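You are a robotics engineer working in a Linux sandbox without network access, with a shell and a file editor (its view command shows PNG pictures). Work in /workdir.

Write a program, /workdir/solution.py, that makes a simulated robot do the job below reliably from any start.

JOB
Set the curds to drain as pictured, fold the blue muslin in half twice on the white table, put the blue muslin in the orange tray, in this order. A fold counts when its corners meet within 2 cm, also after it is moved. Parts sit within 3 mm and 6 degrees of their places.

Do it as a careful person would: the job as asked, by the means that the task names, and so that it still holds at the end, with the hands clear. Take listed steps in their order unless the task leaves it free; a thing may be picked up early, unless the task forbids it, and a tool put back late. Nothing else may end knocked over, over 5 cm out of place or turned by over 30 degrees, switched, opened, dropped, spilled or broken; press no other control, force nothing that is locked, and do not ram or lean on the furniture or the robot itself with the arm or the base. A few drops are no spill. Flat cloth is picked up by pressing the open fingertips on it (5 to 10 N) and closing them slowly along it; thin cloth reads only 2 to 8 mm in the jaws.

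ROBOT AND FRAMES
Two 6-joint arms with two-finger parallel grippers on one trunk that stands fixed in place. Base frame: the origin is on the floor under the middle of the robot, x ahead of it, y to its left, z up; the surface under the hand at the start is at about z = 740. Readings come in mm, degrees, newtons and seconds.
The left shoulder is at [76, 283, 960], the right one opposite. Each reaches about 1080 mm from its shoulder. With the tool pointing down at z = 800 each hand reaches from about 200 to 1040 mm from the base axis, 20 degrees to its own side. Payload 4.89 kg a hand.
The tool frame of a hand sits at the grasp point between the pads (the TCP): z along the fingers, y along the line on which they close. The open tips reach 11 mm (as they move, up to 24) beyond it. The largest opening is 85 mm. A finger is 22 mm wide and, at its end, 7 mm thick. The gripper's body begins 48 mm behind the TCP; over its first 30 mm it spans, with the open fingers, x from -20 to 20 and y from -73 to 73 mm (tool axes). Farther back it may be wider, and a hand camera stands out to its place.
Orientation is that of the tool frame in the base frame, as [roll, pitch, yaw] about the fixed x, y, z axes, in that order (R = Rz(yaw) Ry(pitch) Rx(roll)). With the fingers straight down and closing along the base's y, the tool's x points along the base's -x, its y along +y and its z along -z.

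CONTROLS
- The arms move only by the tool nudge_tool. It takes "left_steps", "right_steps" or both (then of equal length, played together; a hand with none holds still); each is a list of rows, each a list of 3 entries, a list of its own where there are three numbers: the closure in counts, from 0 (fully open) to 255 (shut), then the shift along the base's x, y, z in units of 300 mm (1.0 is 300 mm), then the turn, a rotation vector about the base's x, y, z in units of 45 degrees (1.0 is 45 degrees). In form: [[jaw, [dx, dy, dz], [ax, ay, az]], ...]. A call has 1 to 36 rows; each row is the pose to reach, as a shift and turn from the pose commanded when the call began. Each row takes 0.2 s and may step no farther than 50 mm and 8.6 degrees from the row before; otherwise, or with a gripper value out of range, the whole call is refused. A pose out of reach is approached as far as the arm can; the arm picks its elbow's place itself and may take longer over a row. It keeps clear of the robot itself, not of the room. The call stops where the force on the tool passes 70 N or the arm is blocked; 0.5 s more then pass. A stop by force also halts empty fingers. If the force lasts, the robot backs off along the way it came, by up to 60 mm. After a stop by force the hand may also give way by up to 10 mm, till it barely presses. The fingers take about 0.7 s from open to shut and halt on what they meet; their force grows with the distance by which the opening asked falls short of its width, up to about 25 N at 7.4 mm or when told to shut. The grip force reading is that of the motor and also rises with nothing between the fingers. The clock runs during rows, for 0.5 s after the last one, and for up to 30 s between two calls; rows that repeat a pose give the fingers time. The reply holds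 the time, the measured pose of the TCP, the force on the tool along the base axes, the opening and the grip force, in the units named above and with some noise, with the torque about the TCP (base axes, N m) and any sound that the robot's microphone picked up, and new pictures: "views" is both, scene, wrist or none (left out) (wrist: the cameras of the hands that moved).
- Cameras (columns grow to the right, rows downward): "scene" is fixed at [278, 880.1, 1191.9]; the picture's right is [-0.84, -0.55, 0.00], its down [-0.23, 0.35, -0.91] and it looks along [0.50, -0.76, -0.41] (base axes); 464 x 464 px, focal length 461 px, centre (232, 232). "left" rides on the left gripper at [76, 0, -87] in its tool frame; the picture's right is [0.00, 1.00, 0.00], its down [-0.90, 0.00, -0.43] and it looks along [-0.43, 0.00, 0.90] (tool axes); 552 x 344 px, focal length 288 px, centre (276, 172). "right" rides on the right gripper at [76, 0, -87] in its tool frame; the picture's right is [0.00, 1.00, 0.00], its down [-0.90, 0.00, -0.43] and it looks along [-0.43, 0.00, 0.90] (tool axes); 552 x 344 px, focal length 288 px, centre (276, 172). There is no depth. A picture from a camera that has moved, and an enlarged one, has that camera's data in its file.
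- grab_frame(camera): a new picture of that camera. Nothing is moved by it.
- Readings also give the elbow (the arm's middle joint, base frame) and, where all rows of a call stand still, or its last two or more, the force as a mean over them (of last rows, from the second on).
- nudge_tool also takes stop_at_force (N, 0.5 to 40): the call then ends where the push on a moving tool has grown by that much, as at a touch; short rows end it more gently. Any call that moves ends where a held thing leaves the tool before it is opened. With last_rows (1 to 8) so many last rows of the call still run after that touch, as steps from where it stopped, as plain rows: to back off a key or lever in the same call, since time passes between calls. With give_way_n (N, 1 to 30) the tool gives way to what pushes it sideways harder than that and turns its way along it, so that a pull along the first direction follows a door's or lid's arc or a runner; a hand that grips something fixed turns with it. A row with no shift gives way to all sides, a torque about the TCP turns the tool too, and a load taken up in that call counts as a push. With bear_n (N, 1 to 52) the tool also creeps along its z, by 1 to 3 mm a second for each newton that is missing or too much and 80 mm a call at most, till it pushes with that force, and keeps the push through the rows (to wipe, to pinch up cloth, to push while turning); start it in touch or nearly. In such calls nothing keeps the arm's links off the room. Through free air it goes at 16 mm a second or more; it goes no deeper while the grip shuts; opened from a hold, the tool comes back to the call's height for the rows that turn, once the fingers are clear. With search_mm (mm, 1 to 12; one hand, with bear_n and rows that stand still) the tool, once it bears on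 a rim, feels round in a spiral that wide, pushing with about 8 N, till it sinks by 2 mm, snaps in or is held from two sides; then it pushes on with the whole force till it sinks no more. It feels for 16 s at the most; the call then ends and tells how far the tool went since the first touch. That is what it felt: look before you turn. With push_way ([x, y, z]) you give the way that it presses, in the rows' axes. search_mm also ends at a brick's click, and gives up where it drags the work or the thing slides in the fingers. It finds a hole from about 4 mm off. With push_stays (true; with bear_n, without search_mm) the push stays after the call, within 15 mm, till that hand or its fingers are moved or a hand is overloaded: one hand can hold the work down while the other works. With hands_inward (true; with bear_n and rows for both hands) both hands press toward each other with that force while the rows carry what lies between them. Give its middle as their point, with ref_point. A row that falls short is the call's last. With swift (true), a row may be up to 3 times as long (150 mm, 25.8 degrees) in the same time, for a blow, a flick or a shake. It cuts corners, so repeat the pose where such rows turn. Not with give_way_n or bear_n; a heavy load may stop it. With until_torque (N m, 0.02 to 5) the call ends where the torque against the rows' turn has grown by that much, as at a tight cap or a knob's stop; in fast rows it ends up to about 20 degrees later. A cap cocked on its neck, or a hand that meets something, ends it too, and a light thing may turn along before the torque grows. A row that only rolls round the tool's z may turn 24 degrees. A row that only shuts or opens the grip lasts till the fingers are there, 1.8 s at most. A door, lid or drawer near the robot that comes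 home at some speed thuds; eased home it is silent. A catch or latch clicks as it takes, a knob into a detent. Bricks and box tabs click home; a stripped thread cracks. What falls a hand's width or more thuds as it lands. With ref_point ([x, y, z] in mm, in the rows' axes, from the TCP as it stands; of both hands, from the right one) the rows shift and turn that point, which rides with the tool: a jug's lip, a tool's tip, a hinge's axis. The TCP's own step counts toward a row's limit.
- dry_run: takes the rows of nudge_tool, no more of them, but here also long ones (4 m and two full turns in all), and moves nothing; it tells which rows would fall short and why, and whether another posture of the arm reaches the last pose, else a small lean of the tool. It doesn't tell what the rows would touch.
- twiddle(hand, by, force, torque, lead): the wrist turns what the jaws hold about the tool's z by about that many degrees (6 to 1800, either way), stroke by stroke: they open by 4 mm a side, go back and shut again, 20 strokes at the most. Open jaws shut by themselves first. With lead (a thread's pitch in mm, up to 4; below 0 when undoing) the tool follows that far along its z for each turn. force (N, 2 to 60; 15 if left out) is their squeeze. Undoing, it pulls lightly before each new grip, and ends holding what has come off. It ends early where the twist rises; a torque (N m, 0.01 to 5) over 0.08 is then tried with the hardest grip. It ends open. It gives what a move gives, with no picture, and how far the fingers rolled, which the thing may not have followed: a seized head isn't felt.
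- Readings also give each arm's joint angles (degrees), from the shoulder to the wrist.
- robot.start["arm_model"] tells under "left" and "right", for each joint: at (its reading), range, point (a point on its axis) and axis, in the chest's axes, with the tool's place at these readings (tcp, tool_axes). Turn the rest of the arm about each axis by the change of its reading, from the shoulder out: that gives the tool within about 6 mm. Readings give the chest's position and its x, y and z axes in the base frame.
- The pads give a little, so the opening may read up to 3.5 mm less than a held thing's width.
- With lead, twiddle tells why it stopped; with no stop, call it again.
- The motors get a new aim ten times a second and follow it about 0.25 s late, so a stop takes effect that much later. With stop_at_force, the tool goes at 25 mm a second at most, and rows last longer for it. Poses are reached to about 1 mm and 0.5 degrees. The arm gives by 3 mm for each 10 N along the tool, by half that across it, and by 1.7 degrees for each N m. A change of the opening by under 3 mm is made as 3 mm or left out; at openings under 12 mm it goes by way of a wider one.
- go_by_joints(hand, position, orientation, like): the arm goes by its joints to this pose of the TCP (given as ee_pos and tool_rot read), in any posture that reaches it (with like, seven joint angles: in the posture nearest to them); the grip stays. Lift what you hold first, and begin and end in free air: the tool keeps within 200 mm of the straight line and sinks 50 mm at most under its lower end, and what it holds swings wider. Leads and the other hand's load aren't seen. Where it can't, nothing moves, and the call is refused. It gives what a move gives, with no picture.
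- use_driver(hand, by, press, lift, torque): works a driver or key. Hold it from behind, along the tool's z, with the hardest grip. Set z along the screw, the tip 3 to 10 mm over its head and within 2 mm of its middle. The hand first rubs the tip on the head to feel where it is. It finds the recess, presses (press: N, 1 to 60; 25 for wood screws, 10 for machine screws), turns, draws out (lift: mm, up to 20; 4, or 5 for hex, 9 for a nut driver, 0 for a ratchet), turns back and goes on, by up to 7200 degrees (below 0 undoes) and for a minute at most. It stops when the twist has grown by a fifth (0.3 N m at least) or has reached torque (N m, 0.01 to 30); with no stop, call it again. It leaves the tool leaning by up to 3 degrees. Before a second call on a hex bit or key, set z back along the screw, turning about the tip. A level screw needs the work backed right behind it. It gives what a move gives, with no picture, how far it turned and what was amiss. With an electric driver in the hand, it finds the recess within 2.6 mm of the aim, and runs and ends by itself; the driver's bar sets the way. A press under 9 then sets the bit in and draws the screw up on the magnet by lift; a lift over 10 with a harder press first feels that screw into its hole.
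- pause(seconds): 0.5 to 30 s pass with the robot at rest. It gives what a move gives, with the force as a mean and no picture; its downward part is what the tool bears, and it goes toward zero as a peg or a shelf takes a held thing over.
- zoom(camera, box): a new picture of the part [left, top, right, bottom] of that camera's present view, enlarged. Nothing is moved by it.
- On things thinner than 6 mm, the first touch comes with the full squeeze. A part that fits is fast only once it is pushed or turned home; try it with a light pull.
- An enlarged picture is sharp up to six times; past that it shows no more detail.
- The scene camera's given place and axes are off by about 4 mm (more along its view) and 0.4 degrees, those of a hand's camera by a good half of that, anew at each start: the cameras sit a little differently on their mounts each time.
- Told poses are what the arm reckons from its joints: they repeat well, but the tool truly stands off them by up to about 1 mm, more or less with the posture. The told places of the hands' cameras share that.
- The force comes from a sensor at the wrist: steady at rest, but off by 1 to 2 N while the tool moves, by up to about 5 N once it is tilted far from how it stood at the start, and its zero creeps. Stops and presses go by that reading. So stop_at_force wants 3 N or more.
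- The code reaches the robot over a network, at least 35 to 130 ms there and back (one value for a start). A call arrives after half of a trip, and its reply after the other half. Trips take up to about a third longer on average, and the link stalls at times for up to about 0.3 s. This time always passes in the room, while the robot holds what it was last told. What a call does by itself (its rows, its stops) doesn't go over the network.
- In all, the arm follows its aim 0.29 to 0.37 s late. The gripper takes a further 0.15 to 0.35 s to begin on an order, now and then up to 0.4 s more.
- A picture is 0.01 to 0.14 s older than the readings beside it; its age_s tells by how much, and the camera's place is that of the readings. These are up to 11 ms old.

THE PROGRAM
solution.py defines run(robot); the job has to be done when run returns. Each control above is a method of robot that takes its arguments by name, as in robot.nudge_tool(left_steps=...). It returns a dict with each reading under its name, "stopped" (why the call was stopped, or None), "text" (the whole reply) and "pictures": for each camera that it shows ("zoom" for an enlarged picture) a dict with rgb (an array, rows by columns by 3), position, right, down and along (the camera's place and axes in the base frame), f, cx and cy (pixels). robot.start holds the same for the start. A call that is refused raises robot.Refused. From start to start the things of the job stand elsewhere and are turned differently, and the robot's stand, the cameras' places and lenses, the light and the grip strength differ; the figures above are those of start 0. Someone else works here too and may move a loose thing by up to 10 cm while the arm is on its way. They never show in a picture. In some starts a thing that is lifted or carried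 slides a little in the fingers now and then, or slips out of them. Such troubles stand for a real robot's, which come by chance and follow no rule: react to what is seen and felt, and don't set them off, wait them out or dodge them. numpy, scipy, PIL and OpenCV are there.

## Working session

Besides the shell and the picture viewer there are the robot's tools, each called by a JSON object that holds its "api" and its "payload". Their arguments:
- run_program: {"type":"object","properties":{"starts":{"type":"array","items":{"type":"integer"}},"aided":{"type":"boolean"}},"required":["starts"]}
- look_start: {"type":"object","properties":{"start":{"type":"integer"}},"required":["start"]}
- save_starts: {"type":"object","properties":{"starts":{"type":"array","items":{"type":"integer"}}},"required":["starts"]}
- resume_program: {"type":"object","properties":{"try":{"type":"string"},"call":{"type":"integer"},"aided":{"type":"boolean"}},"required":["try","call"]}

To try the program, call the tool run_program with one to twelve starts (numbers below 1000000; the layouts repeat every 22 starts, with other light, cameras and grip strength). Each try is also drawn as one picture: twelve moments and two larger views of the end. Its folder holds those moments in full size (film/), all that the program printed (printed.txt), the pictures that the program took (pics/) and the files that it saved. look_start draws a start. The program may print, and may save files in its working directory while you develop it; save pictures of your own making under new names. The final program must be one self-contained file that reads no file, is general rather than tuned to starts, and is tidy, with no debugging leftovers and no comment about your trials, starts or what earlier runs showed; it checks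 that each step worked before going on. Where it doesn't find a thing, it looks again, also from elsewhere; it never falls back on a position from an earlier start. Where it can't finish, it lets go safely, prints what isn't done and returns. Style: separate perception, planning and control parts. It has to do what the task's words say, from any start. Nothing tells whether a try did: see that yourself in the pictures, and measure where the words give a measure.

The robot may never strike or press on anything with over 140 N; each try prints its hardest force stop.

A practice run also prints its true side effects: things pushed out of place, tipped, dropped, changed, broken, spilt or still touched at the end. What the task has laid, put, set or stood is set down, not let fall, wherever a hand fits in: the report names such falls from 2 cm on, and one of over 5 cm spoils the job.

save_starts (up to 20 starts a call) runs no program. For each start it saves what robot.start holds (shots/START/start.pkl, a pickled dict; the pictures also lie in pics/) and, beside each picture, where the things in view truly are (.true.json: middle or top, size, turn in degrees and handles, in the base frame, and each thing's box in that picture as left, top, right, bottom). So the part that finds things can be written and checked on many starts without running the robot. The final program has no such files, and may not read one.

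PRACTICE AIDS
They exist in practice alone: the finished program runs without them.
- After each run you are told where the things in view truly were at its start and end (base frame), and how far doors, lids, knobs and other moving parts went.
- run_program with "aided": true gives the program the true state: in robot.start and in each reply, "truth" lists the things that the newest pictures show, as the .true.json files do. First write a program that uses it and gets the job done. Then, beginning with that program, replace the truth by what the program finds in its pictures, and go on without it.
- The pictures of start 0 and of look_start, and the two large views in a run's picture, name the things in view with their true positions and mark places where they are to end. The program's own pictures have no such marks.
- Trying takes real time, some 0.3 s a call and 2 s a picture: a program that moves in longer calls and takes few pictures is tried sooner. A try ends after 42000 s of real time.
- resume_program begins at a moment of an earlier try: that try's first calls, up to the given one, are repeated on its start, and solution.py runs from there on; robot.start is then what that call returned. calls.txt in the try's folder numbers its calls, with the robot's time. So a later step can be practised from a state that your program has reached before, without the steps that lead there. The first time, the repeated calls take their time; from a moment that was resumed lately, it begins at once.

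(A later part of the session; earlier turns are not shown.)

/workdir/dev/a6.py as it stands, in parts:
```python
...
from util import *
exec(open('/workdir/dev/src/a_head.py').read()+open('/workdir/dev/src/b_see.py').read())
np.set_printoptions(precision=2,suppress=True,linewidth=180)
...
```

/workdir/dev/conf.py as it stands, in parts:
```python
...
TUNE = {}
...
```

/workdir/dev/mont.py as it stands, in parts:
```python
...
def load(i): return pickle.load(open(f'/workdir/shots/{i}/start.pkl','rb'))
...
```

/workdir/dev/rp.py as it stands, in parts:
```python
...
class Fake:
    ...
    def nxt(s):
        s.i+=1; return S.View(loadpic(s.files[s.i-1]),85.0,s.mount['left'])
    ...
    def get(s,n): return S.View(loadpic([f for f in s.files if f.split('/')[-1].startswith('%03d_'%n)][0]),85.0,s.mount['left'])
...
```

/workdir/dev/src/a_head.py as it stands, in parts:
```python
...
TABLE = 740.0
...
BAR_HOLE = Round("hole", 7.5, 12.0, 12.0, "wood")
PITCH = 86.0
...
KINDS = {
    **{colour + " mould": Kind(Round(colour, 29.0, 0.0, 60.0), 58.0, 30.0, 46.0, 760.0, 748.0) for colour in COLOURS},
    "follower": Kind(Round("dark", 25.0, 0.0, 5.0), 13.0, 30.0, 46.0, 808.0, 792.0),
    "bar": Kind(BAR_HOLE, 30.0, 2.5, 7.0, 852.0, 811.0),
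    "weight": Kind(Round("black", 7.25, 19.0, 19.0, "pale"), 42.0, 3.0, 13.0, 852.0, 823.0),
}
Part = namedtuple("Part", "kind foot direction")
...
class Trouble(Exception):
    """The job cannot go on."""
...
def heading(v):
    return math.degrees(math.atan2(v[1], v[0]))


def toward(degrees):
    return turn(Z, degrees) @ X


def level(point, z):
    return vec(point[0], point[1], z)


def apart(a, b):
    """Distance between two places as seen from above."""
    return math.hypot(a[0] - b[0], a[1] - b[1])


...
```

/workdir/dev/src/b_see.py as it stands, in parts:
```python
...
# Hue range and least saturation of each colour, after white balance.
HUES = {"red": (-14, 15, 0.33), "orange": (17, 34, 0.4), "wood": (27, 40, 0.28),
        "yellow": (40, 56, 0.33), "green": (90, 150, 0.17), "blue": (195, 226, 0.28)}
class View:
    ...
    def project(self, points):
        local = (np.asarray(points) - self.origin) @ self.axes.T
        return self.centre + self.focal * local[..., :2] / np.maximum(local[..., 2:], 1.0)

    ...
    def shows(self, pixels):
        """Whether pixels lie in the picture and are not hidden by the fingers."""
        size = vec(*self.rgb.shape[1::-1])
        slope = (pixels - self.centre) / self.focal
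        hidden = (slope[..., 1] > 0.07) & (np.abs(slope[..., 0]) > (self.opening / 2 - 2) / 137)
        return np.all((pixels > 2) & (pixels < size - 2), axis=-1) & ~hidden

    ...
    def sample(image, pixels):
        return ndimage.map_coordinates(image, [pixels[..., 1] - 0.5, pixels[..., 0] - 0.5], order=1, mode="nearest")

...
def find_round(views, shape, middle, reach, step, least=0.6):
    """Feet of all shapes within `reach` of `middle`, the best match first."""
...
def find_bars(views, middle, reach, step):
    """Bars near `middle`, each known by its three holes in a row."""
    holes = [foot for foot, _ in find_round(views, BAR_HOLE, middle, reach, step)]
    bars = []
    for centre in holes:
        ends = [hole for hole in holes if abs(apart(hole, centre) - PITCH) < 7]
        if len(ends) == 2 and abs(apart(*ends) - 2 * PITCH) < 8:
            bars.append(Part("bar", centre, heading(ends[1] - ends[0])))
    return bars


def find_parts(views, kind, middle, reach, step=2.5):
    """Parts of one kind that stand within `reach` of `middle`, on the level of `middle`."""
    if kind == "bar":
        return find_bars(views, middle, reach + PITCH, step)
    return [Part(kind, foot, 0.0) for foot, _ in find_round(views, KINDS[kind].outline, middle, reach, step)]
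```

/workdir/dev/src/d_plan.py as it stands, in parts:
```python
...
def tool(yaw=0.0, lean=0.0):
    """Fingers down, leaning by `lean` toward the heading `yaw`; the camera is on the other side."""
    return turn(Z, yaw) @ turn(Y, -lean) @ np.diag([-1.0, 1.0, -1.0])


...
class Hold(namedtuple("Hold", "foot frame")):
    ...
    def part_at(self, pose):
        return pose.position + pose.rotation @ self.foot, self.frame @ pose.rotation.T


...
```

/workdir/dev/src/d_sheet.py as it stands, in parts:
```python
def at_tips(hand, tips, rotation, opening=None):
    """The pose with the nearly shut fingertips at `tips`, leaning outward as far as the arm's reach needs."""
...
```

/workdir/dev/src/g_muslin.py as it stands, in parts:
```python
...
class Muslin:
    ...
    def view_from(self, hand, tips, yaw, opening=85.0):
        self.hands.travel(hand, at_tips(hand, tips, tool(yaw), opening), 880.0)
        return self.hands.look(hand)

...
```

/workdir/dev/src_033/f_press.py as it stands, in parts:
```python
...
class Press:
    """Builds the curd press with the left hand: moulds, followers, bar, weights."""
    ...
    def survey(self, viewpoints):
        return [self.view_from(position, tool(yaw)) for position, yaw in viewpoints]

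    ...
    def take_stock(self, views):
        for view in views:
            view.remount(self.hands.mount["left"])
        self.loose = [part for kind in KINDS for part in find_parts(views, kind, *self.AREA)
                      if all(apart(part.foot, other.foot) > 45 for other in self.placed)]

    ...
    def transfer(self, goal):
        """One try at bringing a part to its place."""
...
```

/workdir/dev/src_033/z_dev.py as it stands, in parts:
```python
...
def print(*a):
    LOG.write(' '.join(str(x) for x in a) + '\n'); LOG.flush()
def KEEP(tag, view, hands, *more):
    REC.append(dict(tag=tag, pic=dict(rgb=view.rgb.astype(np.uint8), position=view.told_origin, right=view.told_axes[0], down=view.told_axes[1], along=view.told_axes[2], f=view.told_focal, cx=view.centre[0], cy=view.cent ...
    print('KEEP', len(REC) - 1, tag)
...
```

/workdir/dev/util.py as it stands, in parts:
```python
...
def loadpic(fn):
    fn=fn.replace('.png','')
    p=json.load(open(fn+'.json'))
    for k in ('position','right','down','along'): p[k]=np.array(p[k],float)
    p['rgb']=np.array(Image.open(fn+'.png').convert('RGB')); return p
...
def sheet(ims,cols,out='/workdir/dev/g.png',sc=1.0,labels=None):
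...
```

```bash
cd /workdir; cat dev/d7.py dev/d6.py dev/rp.py dev/util.py dev/mk.sh dev/rv.sh dev/res_head.py; cat dev/src/z_dev.py; ls runs | tail -30; ls shots
```

```text
from rp import *
import importlib.util, multiprocessing as mp, json
spec=importlib.util.spec_from_file_location('O','/workdir/dev/final_036.py'); O=importlib.util.module_from_spec(spec); spec.loader.exec_module(O)
def one(d):
    s=int(d.split('start')[1]); h,p,views=start(d)
    T=[t for f in glob.glob('/workdir/shots/%d/pics/*.true.json'%(s%22)) for t in (lambda j:j if isinstance(j,list) else j.get('things',j.get('truth')))(json.load(open(f))) if t['name']=='pressing bar'][0]
    c=S.level(T['centre'],740); out='%d'%s
    for M in (O,S):
        vs=[M.View(dict(rgb=v.rgb,position=v.told_origin,right=v.told_axes[0],down=v.told_axes[1],along=v.told_axes[2],f=v.told_focal,cx=v.centre[0],cy=v.centre[1]),85.0,h.mount['left']) for v in views]
        out+=' | %s'%np.array([x[1] for x in M.find_round(vs,M.BAR_HOLE,*p.AREA,2.5,0.3)])
        for i,f in enumerate(h.files):
            if i>18 and f.endswith('left') and all(x.endswith('zoom') for x in h.files[i+1:i+4]) and i+4<len(h.files):
                v=M.View(loadpic(f),85.0,h.mount['left']); b=M.find_parts([v],'bar',c,110,1.5)
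                if not b: out+=' none'; continue
                b=b[0]; N=[];H=[]
                for z in h.files[i+1:i+4]:
                    z=M.View(loadpic(z),85.0,h.mount['left'])
                    q=min([b.foot+S.toward(b.direction)*86*k for k in (-1,0,1)],key=lambda q:np.linalg.norm(z.project(q+12*S.Z)-S.vec(276,172)))
                    r=M.refine_round(z,M.BAR_HOLE,q); H.append(r)
                    if r is not None: g=M.outline_gaps(z,M.outline_pixels(z,M.BAR_HOLE,r,1.5),M.BAR_HOLE,r); N.append(int((np.abs(g-np.median(g))<.6).sum()))
                out+=' n%s'%N+(' e%s %.1f %.1f'%((H[1]-c)[:2].round(1),S.apart(H[0],H[1]),S.apart(H[1],H[2])) if len(N)==3 else '')
                break
    return out
if __name__=='__main__':
    for o in mp.Pool(6).map(one,sorted(glob.glob('/workdir/runs/036_start1*'))[1:]): print(o)
from rp import *
ims=[];lab=[]
for s,ns in ((120,(9,194,169)),(121,(4,6,9))):
    h=Fake('/workdir/runs/036_start%d'%s)
    for n in ns:
        v=h.get(n); c=S.vec(634,242,752) if s==120 else S.vec(665,287,752)
        p=loadpic([f for f in h.files if f.split('/')[-1].startswith('%03d_'%n)][0])
        a=rect(p,c,752,120,1.0)[90:150] if s==120 else rect(p,c,752,120,1.0)[75:165]
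        p['rgb']=(np.dstack([v.mask('wood'),v.mask('hole'),v.mask('yellow')])*255).astype(np.uint8)
        b=rect(p,c,752,120,1.0)[90:150] if s==120 else rect(p,c,752,120,1.0)[75:165]
        ims.append(np.vstack([a,b])); lab.append('%d %d'%(s,n))
sheet(ims,3,labels=lab,sc=1.6)
import sys,glob; sys.path.insert(0,'/workdir/dev'); sys.path.insert(0,'/workdir')
from util import *
import solution as S
np.set_printoptions(precision=2,suppress=True,linewidth=200)
class Fake:
    def __init__(s,d):
        s.files=sorted(f[:-4] for f in glob.glob(d+'/pics/*.png') if '/000_' not in f); s.i=0; s.mount={'left':np.zeros(7),'right':np.zeros(7)}
    def travel(s,*a): pass
    def nxt(s):
        s.i+=1; return S.View(loadpic(s.files[s.i-1]),85.0,s.mount['left'])
    def look(s,h): return s.nxt()
    def enlarge(s,*a): return s.nxt()
    def get(s,n): return S.View(loadpic([f for f in s.files if f.split('/')[-1].startswith('%03d_'%n)][0]),85.0,s.mount['left'])
def start(d):
    h=Fake(d); p=S.Press(h); views=p.survey(p.VIEWPOINTS); p.locate_rings(views)
    for v in views: v.remount(h.mount['left'])
    return h,p,views
import json, numpy as np, cv2, glob
from PIL import Image
def loadpic(fn):
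    fn=fn.replace('.png','')
    p=json.load(open(fn+'.json'))
    for k in ('position','right','down','along'): p[k]=np.array(p[k],float)
    p['rgb']=np.array(Image.open(fn+'.png').convert('RGB')); return p
def project(pic, P):
    d = np.asarray(P, float) - np.asarray(pic['position'])
    z = d @ np.asarray(pic['along'])
    return np.stack([pic['cx'] + pic['f']*(d@np.asarray(pic['right']))/z, pic['cy'] + pic['f']*(d@np.asarray(pic['down']))/z], -1)
def back(pic,uv,z):
    uv=np.asarray(uv,float)
    d=pic['along']+((uv[...,0:1]-pic['cx'])*pic['right']+(uv[...,1:2]-pic['cy'])*pic['down'])/pic['f']
    return pic['position']+d*((z-pic['position'][2])/d[...,2:3])
def rect(pic,c,z,half,res):
    n=int(2*half/res); g=(np.arange(n)-(n-1)/2)*res
    X,Y=np.meshgrid(c[0]+g,c[1]+g,indexing='ij')
    uv=project(pic,np.stack([X,Y,np.full_like(X,z)],-1)).astype(np.float32)-0.5
    return cv2.remap(pic['rgb'],uv[...,0],uv[...,1],cv2.INTER_LINEAR)
def lastrun(k=-1): return sorted(glob.glob('/workdir/runs/*'))[k]
import pickle
def rec(run,s):
    R=pickle.load(open('/workdir/runs/%s_start%d/rec.pkl'%(run,s),'rb'))
    for r in R:
        for k in ('position','right','down','along'): r['pic'][k]=np.array(r['pic'][k],float)
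    return R
def sheet(ims,cols,out='/workdir/dev/g.png',sc=1.0,labels=None):
    ims=[cv2.resize(np.ascontiguousarray(i),None,fx=sc,fy=sc,interpolation=cv2.INTER_AREA) if sc!=1 else np.ascontiguousarray(i).copy() for i in ims]
    h=max(i.shape[0] for i in ims); w=max(i.shape[1] for i in ims)
    W=np.zeros((h*((len(ims)+cols-1)//cols),w*cols,3),np.uint8)
    for n,i in enumerate(ims):
        if labels: cv2.putText(i,str(labels[n]),(3,12),cv2.FONT_HERSHEY_SIMPLEX,0.42,(255,0,255),1)
        W[h*(n//cols):h*(n//cols)+i.shape[0],w*(n%cols):w*(n%cols)+i.shape[1]]=i
    Image.fromarray(W).save(out)
cd /workdir
if [ "$1" = final ]; then cat dev/src/[a-y]_*.py | grep -v '  #D$' > solution.py
else cat dev/src/[a-y]_*.py > solution.py; sed '/^#CONF/r dev/conf.py' dev/src/z_dev.py >> solution.py; fi
python3 -m py_compile solution.py
cd /workdir; sh dev/mkres.sh; printf '%s\n' "$1" >> solution.py; python3 -m py_compile solution.py
def _run(robot):
    hands = Hands(robot); m = Muslin(hands); m.edge = Edge(vec(*EDGE[:3]), EDGE[3]); m.side = 293.0
    hands.asked = {h: 0.0 for h in SIDE}
    C = np.array([[-15.9, 37.0, 0], [-17.5, -271.1, 0], [130.9, -275.9, 0], [131.9, 24.6, 0]])
    m.outline = np.vstack([np.linspace(C[i], C[(i + 1) % 4], 200) for i in range(4)])
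    BODY(hands, m)
import json, pickle, traceback
np.set_printoptions(precision=1, suppress=True, linewidth=200)
LOG = open('log.txt', 'w'); REC = []; TRUTH = [None]
def print(*a):
    LOG.write(' '.join(str(x) for x in a) + '\n'); LOG.flush()
def KEEP(tag, view, hands, *more):
    REC.append(dict(tag=tag, pic=dict(rgb=view.rgb.astype(np.uint8), position=view.told_origin, right=view.told_axes[0], down=view.told_axes[1], along=view.told_axes[2], f=view.told_focal, cx=view.centre[0], cy=view.centre[1]), opening=view.opening, mount=dict(hands.mount), pose={h: tuple(hands.pose(h)[:2]) for h in SIDE}, truth=TRUTH[0], more=more))
    print('KEEP', len(REC) - 1, tag)
class Spy:
    def __init__(s, robot):
        s.robot = robot; s.start = robot.start; s.Refused = robot.Refused; s.known = []; s.n = 0; s.cloth = None; s.see(robot.start, True)
    def see(s, r, quiet=False):
        T = r.get('truth') or []
        if T: TRUTH[0] = T
        for t in T:
            if t['name'] == 'blue muslin':
                C = np.array(t['own_corners'])
                if s.cloth is None or np.abs(C - s.cloth).max() > 3:
                    s.cloth = C; print('   CLOTH', C.astype(int).tolist(), t['top_z'], t['lies_open'])
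            elif 'centre' in t:
                key = (t['name'], t['centre'], t['tilt'])
                if key not in s.known:
                    s.known.append(key)
                    if not quiet: print('   T', t['name'], [int(x) for x in t['centre']], t['yaw'], 'tilt', t['tilt'])
    def __getattr__(s, name):
        def call(**kw):
            r = getattr(s.robot, name)(**kw); s.n += 1
            if name in ('nudge_tool', 'pause'):
                for h in ('left', 'right'):
                    if h + '_steps' in kw:
                        print('#%d' % s.n, r['time'], h, r[h + '_ee_pos'], r[h + '_tool_rot'], 'F', r[h + '_force'], 'w', r[h + '_grip_width'], r[h + '_grasp_force'], (r['stopped'] or '')[:60], r.get('sound', ''))
            s.see(r); return r
        return call
def NOTE(tag, hands):
    t = [t for t in hands.state.get('truth', []) if t['name'] == 'blue muslin']
    if t: print('NOTE', tag, json.dumps([t[0]['own_corners'], t[0]['top_z'], [hands.state[h + '_grip_width'] for h in SIDE], [hands.state[h + '_grasp_force'] for h in SIDE]]))
def PEEK(hands, tag, half):
    robot = hands.robot; pic = robot.start['pictures'].get('scene') or robot.grab_frame(camera='scene')['pictures']['scene']
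    pose = hands.pose('right'); P = pose.position + 24 * pose.rotation[:, 2]
    P = P - 100 * Z if tag == 'hang' else level(P + (70 * X if tag == 'end' else 0), 755)
    u, v = View(pic, 85).project(P); w = max(39, half * pic['f'] / np.linalg.norm(P - pic['position']))
    u = np.clip(u, w, 464 - w); v = np.clip(v, w, 464 - w); print('PEEK', tag)
    robot.cloth = None
    r = robot.zoom(camera='scene', box=[int(u - w), int(v - w), int(u + w), int(v + w)])
    KEEP('peek ' + tag, View(r['pictures']['zoom'], 85), hands)
def GLANCE(hands, tag):
    r = hands.robot.zoom(camera='left', box=[176, 130, 376, 290])
    KEEP('g ' + tag, View(r['pictures']['zoom'], hands.opening('left')), hands)
def ZOOM(hands, tag, cam, P, half):
    robot = hands.robot; pose = hands.pose(cam); o = pose.position + pose.rotation @ vec(76, 0, -87)
    A = np.array([[0, 1, 0], [-0.9, 0, -0.43], [-0.43, 0, 0.9]]) @ pose.rotation.T; d = A @ (P - o); u, w = vec(276, 172) + 288 * d[:2] / d[2]; W, H = 552, 344
    r = half * 288 / np.linalg.norm(d); rx = min(max(r, W / 12), W / 2); ry = rx * H / W
    u = np.clip(u, rx, W - rx); w = np.clip(w, ry, H - ry)
    KEEP('z ' + tag + ' ' + cam, View(robot.zoom(camera=cam, box=[int(u - rx), int(w - ry), int(u + rx), int(w + ry)])['pictures']['zoom'], 85), hands)
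STARTS={(606,349):0,(642,390):1,(623,270):2,(690,405):3,(687,326):4,(560,331):5,(376,645):6,(515,328):7,(675,423):8,(369,643):9,(652,351):10,(619,328):11}
#CONF
_run = run
def run(robot):
    p = robot.start['left_ee_pos']; v = VARIANTS.get(STARTS.get((int(p[0]), int(p[1]))), {}); TUNE.update(v); print('VAR', {k: (x[5][1] if k == 'arc' else x) for k, x in v.items()})
    try: _run(Spy(robot))
    except Exception: print(traceback.format_exc())
    pickle.dump(REC, open('rec.pkl', 'wb'))
032_start6
032_start7
032_start8
032_start9
033_start0
033_start1
033_start10
033_start11
033_start2
033_start3
033_start4
033_start5
033_start6
033_start7
033_start8
033_start9
034_start8
035_start8
036_start110
036_start111
036_start112
036_start113
036_start114
036_start115
036_start116
036_start117
036_start118
036_start119
036_start120
036_start121
0
1
10
11
12
13
14
15
2
220
221
222
223
224
225
226
227
228
229
230
231
232
233
234
235
242
243
244
245
3
4
5
6
7
8
9
```

```bash
cd /workdir/dev; cat > d8.py <<'EOF'
from rp import *
import json
def hsv(v):
    smooth = cv2.GaussianBlur(v.rgb, (0, 0), 0.7)
    pixels = smooth[::4, ::4].reshape(-1, 3)
    grey = pixels[np.ptp(pixels, axis=1) <= 0.2 * pixels.max(1) + 1]
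    grey = grey if len(grey) > 200 else np.full((1, 3), pixels.max())
    white = np.median(grey[grey.sum(1) >= np.percentile(grey.sum(1), 70)], axis=0)
    h,s,val=cv2.split(cv2.cvtColor(smooth / white.astype(np.float32), cv2.COLOR_RGB2HSV))
    return (h+60)%360-60,s,val,white
def truth(s):
    out={}
    for f in glob.glob('/workdir/shots/%d/pics/*.true.json'%(s%22)):
        j=json.load(open(f)); j=j if isinstance(j,list) else j.get('things',j.get('truth'))
        for t in j: out[t['name']]=t
    return out
if __name__=='__main__':
  for d in sorted(glob.glob('/workdir/runs/036_start1*')):
    s=int(d.split('start')[1]); h=Fake(d); T=truth(s)
    if s==110: print({k:(v.get('centre'),v.get('yaw')) for k,v in T.items()})
    b=T['pressing bar']; c=S.level(b['centre'],752)
    for yw in (b['yaw'],):
        pts=np.array([c+S.toward(yw)*x+S.toward(yw+90)*y for x in np.r_[-72:-14:2,14:72:2] for y in (-9,-5,0,5,9)])
    o='%d'%s
    for n in range(3):
        v=h.nxt(); H,Sa,V,w=hsv(v); px=v.project(pts); px=px[v.shows(px)]
        if len(px)<50: continue
        q=lambda im,k=1:(np.percentile(v.sample(im,px),[5,50,95])*k).round().astype(int).tolist()
        o+=' | w%s h%s s%s v%s'%(w.round().astype(int).tolist(),q(H),q(Sa,100),q(V,100))
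    print(o)
EOF
python3 d8.py
```

```text
{'green curd mould': ([851.0, 190.0, 770.0], -96.0), 'stemmed follower': ([888.0, 331.0, 770.0], -89.0), 'ring weight': ([954.0, 401.0, 750.0], -82.0), 'yellow curd mould': ([937.0, 199.0, 770.0], -91.0), 'red curd mould': ([652.0, 107.0, 770.0], -90.0), 'pressing bar': ([679.0, 297.0, 746.0], -73.0), 'blue muslin': ([836.0, -121.0, 740.0], None), 'white table': (None, -90.0), 'cloth tray': (None, -72.0), 'orange tray': ([800.0, -436.0, 755.0], -72.0)}
110 | w[185, 188, 184] h[32, 34, 34] s[41, 44, 48] v[87, 97, 101] | w[184, 186, 181] h[33, 34, 35] s[40, 44, 48] v[91, 100, 105] | w[173, 175, 171] h[33, 34, 35] s[41, 44, 49] v[96, 106, 110]
111 | w[213, 217, 201] h[33, 34, 35] s[39, 42, 46] v[92, 100, 105] | w[191, 194, 179] h[33, 34, 35] s[39, 43, 47] v[94, 101, 108] | w[217, 220, 204] h[33, 34, 35] s[40, 43, 48] v[97, 105, 111]
112 | w[183, 181, 168] h[32, 33, 35] s[39, 42, 46] v[82, 100, 109] | w[203, 201, 185] h[33, 34, 35] s[40, 43, 48] v[84, 92, 101] | w[155, 154, 143] h[33, 34, 35] s[42, 45, 50] v[96, 107, 110]
113 | w[198, 190, 171] h[32, 34, 35] s[39, 42, 46] v[91, 103, 108] | w[205, 195, 173] h[33, 34, 35] s[38, 41, 45] v[91, 102, 107] | w[210, 202, 181] h[33, 34, 35] s[40, 44, 48] v[92, 104, 111]
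114 | w[208, 214, 211] h[31, 33, 35] s[25, 40, 44] v[91, 101, 104] | w[239, 244, 237] h[32, 33, 35] s[28, 39, 42] v[94, 102, 106] | w[202, 208, 202] h[32, 33, 34] s[40, 43, 48] v[93, 103, 109]
115 | w[183, 191, 174] h[34, 34, 35] s[42, 44, 49] v[91, 100, 104] | w[178, 186, 169] h[33, 34, 35] s[41, 45, 49] v[95, 105, 108] | w[175, 183, 166] h[33, 34, 35] s[42, 45, 50] v[94, 103, 108]
116 | w[207, 214, 210] h[32, 33, 34] s[40, 42, 47] v[89, 99, 102] | w[184, 190, 185] h[33, 34, 34] s[39, 42, 46] v[94, 104, 107] | w[172, 176, 172] h[33, 34, 35] s[40, 43, 48] v[98, 107, 112]
117 | w[223, 221, 199] h[33, 34, 34] s[31, 41, 44] v[93, 100, 103] | w[186, 184, 166] h[33, 34, 35] s[39, 43, 47] v[95, 103, 107] | w[182, 180, 162] h[33, 34, 35] s[42, 45, 50] v[92, 102, 108]
118 | w[200, 206, 188] h[33, 34, 35] s[40, 43, 47] v[95, 104, 108] | w[176, 181, 164] h[33, 34, 35] s[40, 44, 48] v[96, 106, 110] | w[199, 203, 183] h[33, 34, 35] s[41, 43, 49] v[91, 101, 104]
119 | w[160, 165, 149] h[31, 34, 36] s[45, 47, 51] v[85, 97, 106] | w[149, 153, 137] h[32, 34, 36] s[42, 46, 50] v[92, 106, 112] | w[139, 143, 128] h[32, 35, 36] s[43, 46, 52] v[93, 107, 115]
120 | w[238, 237, 225] h[33, 36, 38] s[32, 38, 44] v[93, 100, 101] | w[232, 231, 221] h[34, 36, 38] s[30, 39, 44] v[98, 105, 107] | w[235, 233, 221] h[33, 36, 39] s[35, 40, 47] v[100, 105, 108]
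121 | w[254, 250, 230] h[31, 33, 38] s[38, 42, 49] v[94, 100, 100] | w[254, 247, 223] h[31, 38, 42] s[34, 39, 48] v[96, 100, 100] | w[243, 231, 209] h[33, 35, 39] s[37, 41, 48] v[95, 104, 105]
```

```bash
cd /workdir/dev; cat d4.py; python3 d4.py 2>&1 | tail -60
```

```text
import glob,re,collections
for run in ['%03d'%k for k in range(12,37)]:
    ds=sorted(glob.glob('/workdir/runs/%s_start*'%run),key=lambda s:int(s.split('start')[1])); out=[]; n=0
    for d in ds:
        try: L=open(d+'/log.txt').read().split('\n')
        except: continue
        if not any('curd mould' in l and l.startswith('   T') for l in L): continue
        n+=1
        tip={(re.match(r'   T (.*?) \[',l)[1]) for l in L if l.startswith('   T') and float(l.split('tilt')[1])>25}
        slips=sum(('left the' in l) and l.startswith('Trying') for l in L)
        bad=[l for l in L if l.startswith('Not done: setting') or 'Trouble: a ' in l]
        if slips or tip or bad: out.append('%s:%d%s%s'%(d.split('start')[1],slips,' TIP '+','.join(t.split()[-1] for t in tip) if tip else '',' FAIL' if bad else ''))
    if n: print(run,n,' | '.join(out))
018 2 
019 12 0:1 | 1:0 TIP mould FAIL | 6:1 TIP mould | 15:0 FAIL
024 12 
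```

```bash
cd /workdir; python3 - <<'EOF'
import re
p='dev/src/b_see.py'; s=open(p).read()
s=s.replace('"wood": (27, 40, 0.28)','"wood": (25, 50, 0.2)')
old=s[s.index('    holes = [foot for foot, _ in find_round(views, BAR_HOLE'):s.index('def find_parts')]
new='''    holes = [foot for foot, _ in find_round(views, BAR_HOLE, middle, reach, step, 0.45)[:8]]
    return [Part("bar", centre, heading(last - first)) for centre in holes for first, last in itertools.combinations(holes, 2)
            if abs(apart(first, last) - 2 * PITCH) < 8 and apart((first + last) / 2, centre) < 5]


'''
s=s.replace(old,new); open(p,'w').write(s)
EOF
sh dev/mk.sh final; cd dev; python3 d7.py
```

```text
111 | [0.98 0.98 0.96] n[105, 120, 120] e[ 0.1 -1.1] 85.9 85.8 | [0.99 0.99 0.99 0.53 0.33 0.31] n[120, 120, 120] e[ 0.1 -1.1] 86.0 85.8
112 | [0.98 0.98 0.98] n[120, 87, 98] e[-0.6  0.9] 85.9 85.9 | [0.99 0.99 0.98 0.64 0.51 0.46 0.45 0.37] n[120, 120, 120] e[-0.6  0.9] 85.9 85.9
113 | [0.98 0.98 0.97] n[120, 110, 100] e[-0.1 -1.1] 86.0 86.2 | [0.99 0.99 0.99 0.48] n[120, 120, 120] e[-0.1 -1.1] 86.0 86.2
114 | [0.98 0.98 0.97] n[120, 103, 107] e[ 0.6 -0.4] 86.0 86.1 | [0.99 0.98 0.98 0.49 0.35 0.34 0.33] n[120, 120, 120] e[ 0.6 -0.4] 86.0 86.1
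115 | [0.99 0.99 0.99] n[120, 120, 112] e[0.3 1. ] 86.1 85.9 | [0.99 0.99 0.99 0.6  0.5  0.44 0.42] n[120, 120, 120] e[0.3 1. ] 86.1 86.0
116 | [0.99 0.99 0.97] n[113, 114, 120] e[ 0.1 -0.1] 86.2 86.0 | [1.   0.99 0.98 0.42 0.4  0.39 0.31] n[120, 120, 120] e[ 0.1 -0.1] 86.2 86.0
117 | [0.98 0.98 0.98] n[108, 120, 120] e[ 1.  -0.4] 85.6 85.6 | [0.99 0.98 0.98 0.37 0.33 0.33] n[120, 120, 120] e[ 1.  -0.4] 85.7 85.6
118 | [0.99 0.97 0.97] n[106, 120, 120] e[ 0.2 -0.9] 86.0 85.8 | [0.99 0.98 0.98 0.67 0.42] n[120, 120, 120] e[ 0.2 -0.9] 86.1 85.8
119 | [0.99 0.99 0.99] n[120, 120, 107] e[-0.6 -0.2] 85.9 86.1 | [0.99 0.99 0.99 0.67 0.37] n[120, 120, 120] e[-0.6 -0.2] 85.9 86.1
120 | [0.98 0.95 0.49] n[102, 120, 120] e[0.2 0.6] 86.1 86.1 | [0.98 0.97 0.97] n[120, 120, 120] e[0.2 0.6] 86.1 86.1
121 | [0.9  0.9  0.66] n[120, 120, 120] e[-0.1 -1.2] 85.8 85.6 | [0.99 0.98 0.98 0.39] n[120, 120, 120] e[-0.1 -1.2] 85.9 85.6
```

```bash
cd /workdir; sed -i 's/middle, reach, step, 0.45)\[:8\]\]/middle, reach, step)]/' dev/src/b_see.py; sh dev/mk.sh final; for d in runs/036_start1*; do echo "== $d"; cat $d/printed.txt; done; ls runs/036_start110; sed -n 50,75p runs/036_start110/calls.txt
```

```text
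== runs/036_start110
Trying again: stopped in row 28 (left hand): the held thing left the tool; the commanded pose is now the measured one
Trying again: the follower does not go into its place
Trying again: the follower does not go into its place
Trying again: the follower does not go into its place
Trying again: the follower does not go into its place
Trying again: the follower does not go into its place
Trying again: stopped in row 7 (left hand): the held thing left the tool; the commanded pose is now the measured one
Not done: setting the curds to drain, the muslin's first fold, the muslin's second fold, putting the muslin in the tray; a follower could not be put in its place.
== runs/036_start111
Trying again: the bar is not in the fingers
The job is done.
== runs/036_start112
The job is done.
== runs/036_start113
The job is done.
== runs/036_start114
The job is done.
== runs/036_start115
The job is done.
== runs/036_start116
The job is done.
== runs/036_start117
Trying again: stopped in row 13 (left hand): the held thing left the tool; the commanded pose is now the measured one
The job is done.
== runs/036_start118
Trying again: the yellow mould is not in the fingers
The job is done.
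== runs/036_start119
The job is done.
== runs/036_start120
Trying again: no bar is in sight
Trying again: the bar is not where it was
Trying again: no bar is in sight
Trying again: the bar is not where it was
The job is done.
== runs/036_start121
The job is done.
calls.txt
film
film.png
pics
printed.txt
solution.py
50 68.6 s nudge_tool
51 71.8 s nudge_tool
52 73.3 s nudge_tool
53 75.0 s nudge_tool
54 75.1 s grab_frame
55 77.0 s nudge_tool
56 77.1 s grab_frame
57 77.2 s zoom
58 78.6 s nudge_tool
59 80.7 s nudge_tool
60 82.2 s nudge_tool
61 82.3 s grab_frame
62 82.4 s zoom
63 89.2 s nudge_tool
64 90.8 s nudge_tool
65 92.5 s nudge_tool
66 93.6 s nudge_tool
67 93.7 s grab_frame
68 97.1 s nudge_tool
69 97.2 s grab_frame
70 99.0 s nudge_tool
71 99.2 s grab_frame
72 104.9 s nudge_tool
73 105.0 s grab_frame
74 111.3 s nudge_tool
75 111.4 s grab_frame
```

```bash
cd /workdir; for r in 018 019 024; do for d in runs/${r}_start*; do echo "== $d $(grep -c '^Trying' $d/log.txt 2>/dev/null)"; grep '^Trying' $d/log.txt 2>/dev/null | head -4; done; done 2>&1 | grep -v ' 0$' | head -70; ls runs | cut -d_ -f1 | uniq -c | tr '\n' ' '
```

```text
== runs/019_start0 1
Trying again: stopped in row 16 (left hand): the held thing left the tool; the commanded pose is now the measured one
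== runs/019_start1 6
Trying again: the yellow mould does not show in its place
Trying again: no yellow mould is in sight
Trying again: no yellow mould is in sight
Trying again: no yellow mould is in sight
== runs/019_start13 3
Trying again: no red mould is in sight
Trying again: no red mould is in sight
Trying again: the follower is not in the fingers
== runs/019_start15 7
Trying again: the follower is not in the fingers
Trying again: no follower is in sight
Trying again: no follower is in sight
Trying again: no follower is in sight
== runs/019_start2 1
Trying again: the yellow mould is not in the fingers
== runs/019_start3 1
Trying again: the yellow mould is not in the fingers
== runs/019_start6 1
Trying again: stopped in row 22 (left hand): the held thing left the tool; the commanded pose is now the measured one
== runs/019_start7 1
Trying again: the follower is not in the fingers
== runs/019_start8 1
Trying again: the follower is not in the fingers
== runs/019_start9 1
Trying again: the follower is not in the fingers
== runs/024_start12 1
Trying again: the yellow mould is not in the fingers
== runs/024_start14 1
Trying again: the green mould is not in the fingers
== runs/024_start7 1
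Trying again: the fingers met something on their way to the bar
      1 002       1 004       1 005       3 006       3 007       4 008       5 009       1 010       5 011       5 012       5 013       6 014       6 015       6 016      12 017       8 018      12 019       4 020      12 021      12 022      12 023      12 024       8 025      12 026      12 027      12 028       1 029       1 030       1 031      12 032      12 033       1 034       1 035      12 036 
```

```bash
cd /workdir/dev; ls ../runs/036_start110/pics | grep png | sed -n 20,60p | tr '\n' ' '; python3 - <<'EOF'
from util import *
fs=sorted(glob.glob('/workdir/runs/036_start110/pics/*.png'))
import re
sel=[f for f in fs if 60<=int(f.split('/')[-1][:3])<=82][:6]
print(sel)
sheet([loadpic(f)['rgb'] for f in sel],3,labels=[f.split('/')[-1] for f in sel],sc=0.9)
EOF
```

```text
029_zoom.png 034_left.png 035_zoom.png 038_left.png 039_zoom.png 045_left.png 048_left.png 049_zoom.png 054_left.png 055_zoom.png 058_left.png 059_zoom.png 065_left.png 067_left.png 068_zoom.png 073_left.png 074_zoom.png 080_left.png 083_left.png 085_left.png 088_left.png 091_left.png 092_zoom.png 096_left.png 097_zoom.png 100_left.png 101_zoom.png 105_left.png 106_zoom.png 114_left.png 115_zoom.png 128_left.png 130_left.png 133_left.png 135_left.png 137_left.png 140_left.png 141_zoom.png 145_left.png 146_zoom.png 149_left.png ['/workdir/runs/036_start110/pics/065_left.png', '/workdir/runs/036_start110/pics/067_left.png', '/workdir/runs/036_start110/pics/068_zoom.png', '/workdir/runs/036_start110/pics/073_left.png', '/workdir/runs/036_start110/pics/074_zoom.png', '/workdir/runs/036_start110/pics/080_left.png']
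```

View /workdir/dev/g.png

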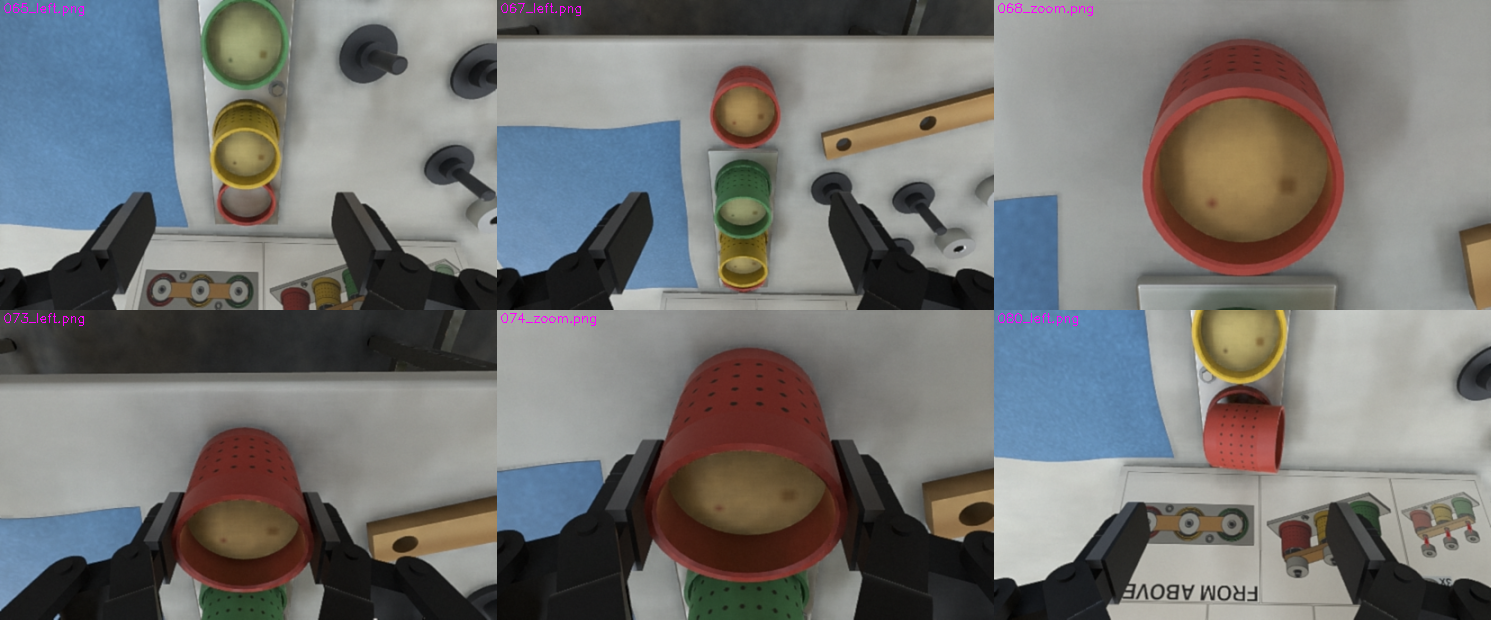

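```bash
cd /workdir; cat dev/conf.py; python3 - <<'EOF'
import json,glob
j=json.load(open(glob.glob('/workdir/shots/0/pics/*left*.true.json')[0]))
j=j if isinstance(j,list) else j.get('things',j.get('truth'))
for t in j: print(t)
EOF
cat > dev/conf_drop.py <<'EOF'
MODE = "press"; TUNE = {}
VARIANTS = {s: {'drop': k} for s, k in enumerate(['mould', 'follower', 'weight', 'mould', 'follower', 'bar', 'mould', 'follower', 'weight', 'weight', 'follower', 'bar'])}
NAMES = {'follower': 'stemmed follower', 'weight': 'ring weight', 'bar': 'pressing bar'}
_carry = carry_way; ARM = [None]; RNG = np.random.default_rng()
def carry_way(kind, hold, start, end, yaws, posts):
    way = _carry(kind, hold, start, end, yaws, posts)
    if ARM[0] is None: return way
    dist = np.array([apart(hold.part_at(p)[0], end) for p in way]); k = int(np.abs(dist - ARM[0]).argmin()); ARM[0] = None
    print('DROP', kind, k, dist[k].round(), hold.part_at(way[k])[0])
    return way[:k] + [p._replace(opening=KINDS[kind].width + 9) for p in (way + way[-1:] * 3)[k:k + 3]]
_fill = Press.fill
def fill(self, goal):
    kind = TUNE['drop']; name = NAMES.get(goal.kind, goal.kind.replace('mould', 'curd mould'))
    if kind not in goal.kind:
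        if getattr(self, 'began', False): raise Trouble('study over')
        return _fill(self, goal)
    self.began = True
    for n in range(4):
        ARM[0] = RNG.uniform(5, 80 if kind == 'mould' else 90)
        before = [t['centre'] for t in TRUTH[0] if t['name'] == name]
        try: self.transfer(goal)
        except Mishap as m: print('Mishap', m)
        if ARM[0] is not None:
            ARM[0] = None; self.take_stock(self.survey(self.VIEWPOINTS)); continue
        views, T = [], {}
        for p, yaw in self.VIEWPOINTS + self.OTHER_VIEWPOINTS:
            views.append(self.view_from(p, tool(yaw))); KEEP('survey', views[-1], self.hands, tuple(goal), [tuple(p) for p in self.placed], self.rings)
            for t in self.hands.state.get('truth', []) + TRUTH[0]:
                if t['name'] == name: T[tuple(np.round(np.array(t['centre']) / 6))] = t
        self.take_stock(views)
        rest = KINDS[goal.kind].seat - TABLE; mid = {'mould': 770, 'follower': 770, 'weight': 750, 'bar': 746}[kind]
        fine = lambda t: t['tilt'] < 4 and (abs(t['centre'][2] - mid) < 2 or abs(t['centre'][2] - mid - rest) < 3 and any(apart(t['centre'], g.foot) < 4 for g in self.placed + [goal]))
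        bad = [t for t in T.values() if not fine(t) and all(apart(t['centre'], b) > 8 for b in getattr(self, 'bad', []))]
        home = any(fine(t) and apart(t['centre'], goal.foot) < 4 for t in T.values())
        print('OUTCOME', goal.kind, 'call', self.hands.robot.n, 'home' if home else '', [(t['centre'], t['yaw'], t['tilt']) for t in bad] or [(t['centre']) for t in T.values()], 'BAD' if bad else 'ok')
        if bad:
            c = np.array(bad[0]['centre'], float); self.bad = getattr(self, 'bad', []) + [t['centre'] for t in bad]
            for yaw in (90, 0, -90):
                try:
                    p = at_tips('left', level(c - toward(yaw) * 30, 905), tool(yaw)); KEEP('near', self.view_from(*p[:2]), self.hands, bad[0], tuple(goal))
                except Mishap as m: print('Mishap', m)
            self.placed.append(goal); return
        if home: self.placed.append(goal); return
    _fill(self, goal)
Press.fill = fill
EOF
cp dev/conf.py dev/conf_old.py; cp dev/conf_drop.py dev/conf.py; sh dev/mk.sh
```

```text
MODE = "cloth"
TUNE = {}
VARIANTS = {}
{'name': 'green curd mould', 'centre': [851.0, 190.0, 770.0], 'size': [58.0, 58.0, 60.0], 'yaw': -96.0, 'tilt': 0, 'foot_top_z': [740.0, 800.0], 'box': [151, 255, 190, 315]}
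{'name': 'stemmed follower', 'centre': [787.0, 323.0, 770.0], 'size': [50.0, 50.0, 60.0], 'yaw': -85.0, 'tilt': 0, 'foot_top_z': [740.0, 800.0], 'box': [238, 220, 274, 267]}
{'name': 'ring weight', 'centre': [772.0, 421.0, 750.0], 'size': [42.0, 42.0, 20.0], 'yaw': -90.0, 'tilt': 0, 'foot_top_z': [740.0, 760.0], 'box': [311, 212, 344, 246]}
{'name': 'yellow curd mould', 'centre': [937.0, 199.0, 770.0], 'size': [58.0, 58.0, 60.0], 'yaw': -91.0, 'tilt': 0, 'foot_top_z': [740.0, 800.0], 'box': [153, 295, 202, 344]}
{'name': 'stemmed follower', 'centre': [772.0, 215.0, 770.0], 'size': [50.0, 50.0, 60.0], 'yaw': -78.0, 'tilt': 0, 'foot_top_z': [740.0, 800.0], 'box': [163, 211, 197, 244]}
{'name': 'ring weight', 'centre': [865.0, 404.0, 750.0], 'size': [42.0, 42.0, 20.0], 'yaw': -60.0, 'tilt': 0, 'foot_top_z': [740.0, 760.0], 'box': [297, 264, 326, 295]}
{'name': 'red curd mould', 'centre': [652.0, 107.0, 770.0], 'size': [58.0, 58.0, 60.0], 'yaw': -90.0, 'tilt': 0, 'foot_top_z': [740.0, 800.0], 'box': [11, 122, 101, 190]}
{'name': 'stemmed follower', 'centre': [888.0, 331.0, 770.0], 'size': [50.0, 50.0, 60.0], 'yaw': -89.0, 'tilt': 0, 'foot_top_z': [740.0, 800.0], 'box': [248, 274, 280, 322]}
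{'name': 'ring weight', 'centre': [954.0, 401.0, 750.0], 'size': [42.0, 42.0, 20.0], 'yaw': -82.0, 'tilt': 0, 'foot_top_z': [740.0, 760.0], 'box': [294, 305, 321, 333]}
{'name': 'pressing bar', 'centre': [679.0, 297.0, 746.0], 'size': [212.0, 30.0, 12.0], 'yaw': -73.0, 'tilt': 0, 'foot_top_z': [740.0, 752.0], 'box': [149, 130, 319, 200]}
{'name': 'blue muslin', 'centre': [836.0, -121.0, 740.0], 'corners': [[681.0, 38.0, 741.0], [678.0, -265.0, 741.0], [982.0, -273.0, 741.0], [984.0, 29.0, 742.0]], 'top_z': 742.0, 'own_corners': [[681.0, 38.0, 741.0], [678.0, -265.0, 741.0], [982.0, -273.0, 741.0], [984.0, 29.0, 742.0]], 'lies_open': 1.0, 'box': [0, 167, 72, 315]}
{'name': 'white table', 'top': [950.0, -70.0, 740.0], 'size': [1190.0, 690.0], 'yaw': -90.0}
{'name': 'cloth tray', 'top': [800.0, -436.0, 744.0], 'size': [214.0, 214.0], 'yaw': -72.0}
{'name': 'orange tray', 'centre': [800.0, -436.0, 755.0], 'size': [220.0, 220.0, 30.0], 'yaw': -72.0, 'tilt': 0, 'foot_top_z': [740.0, 770.0]}
```

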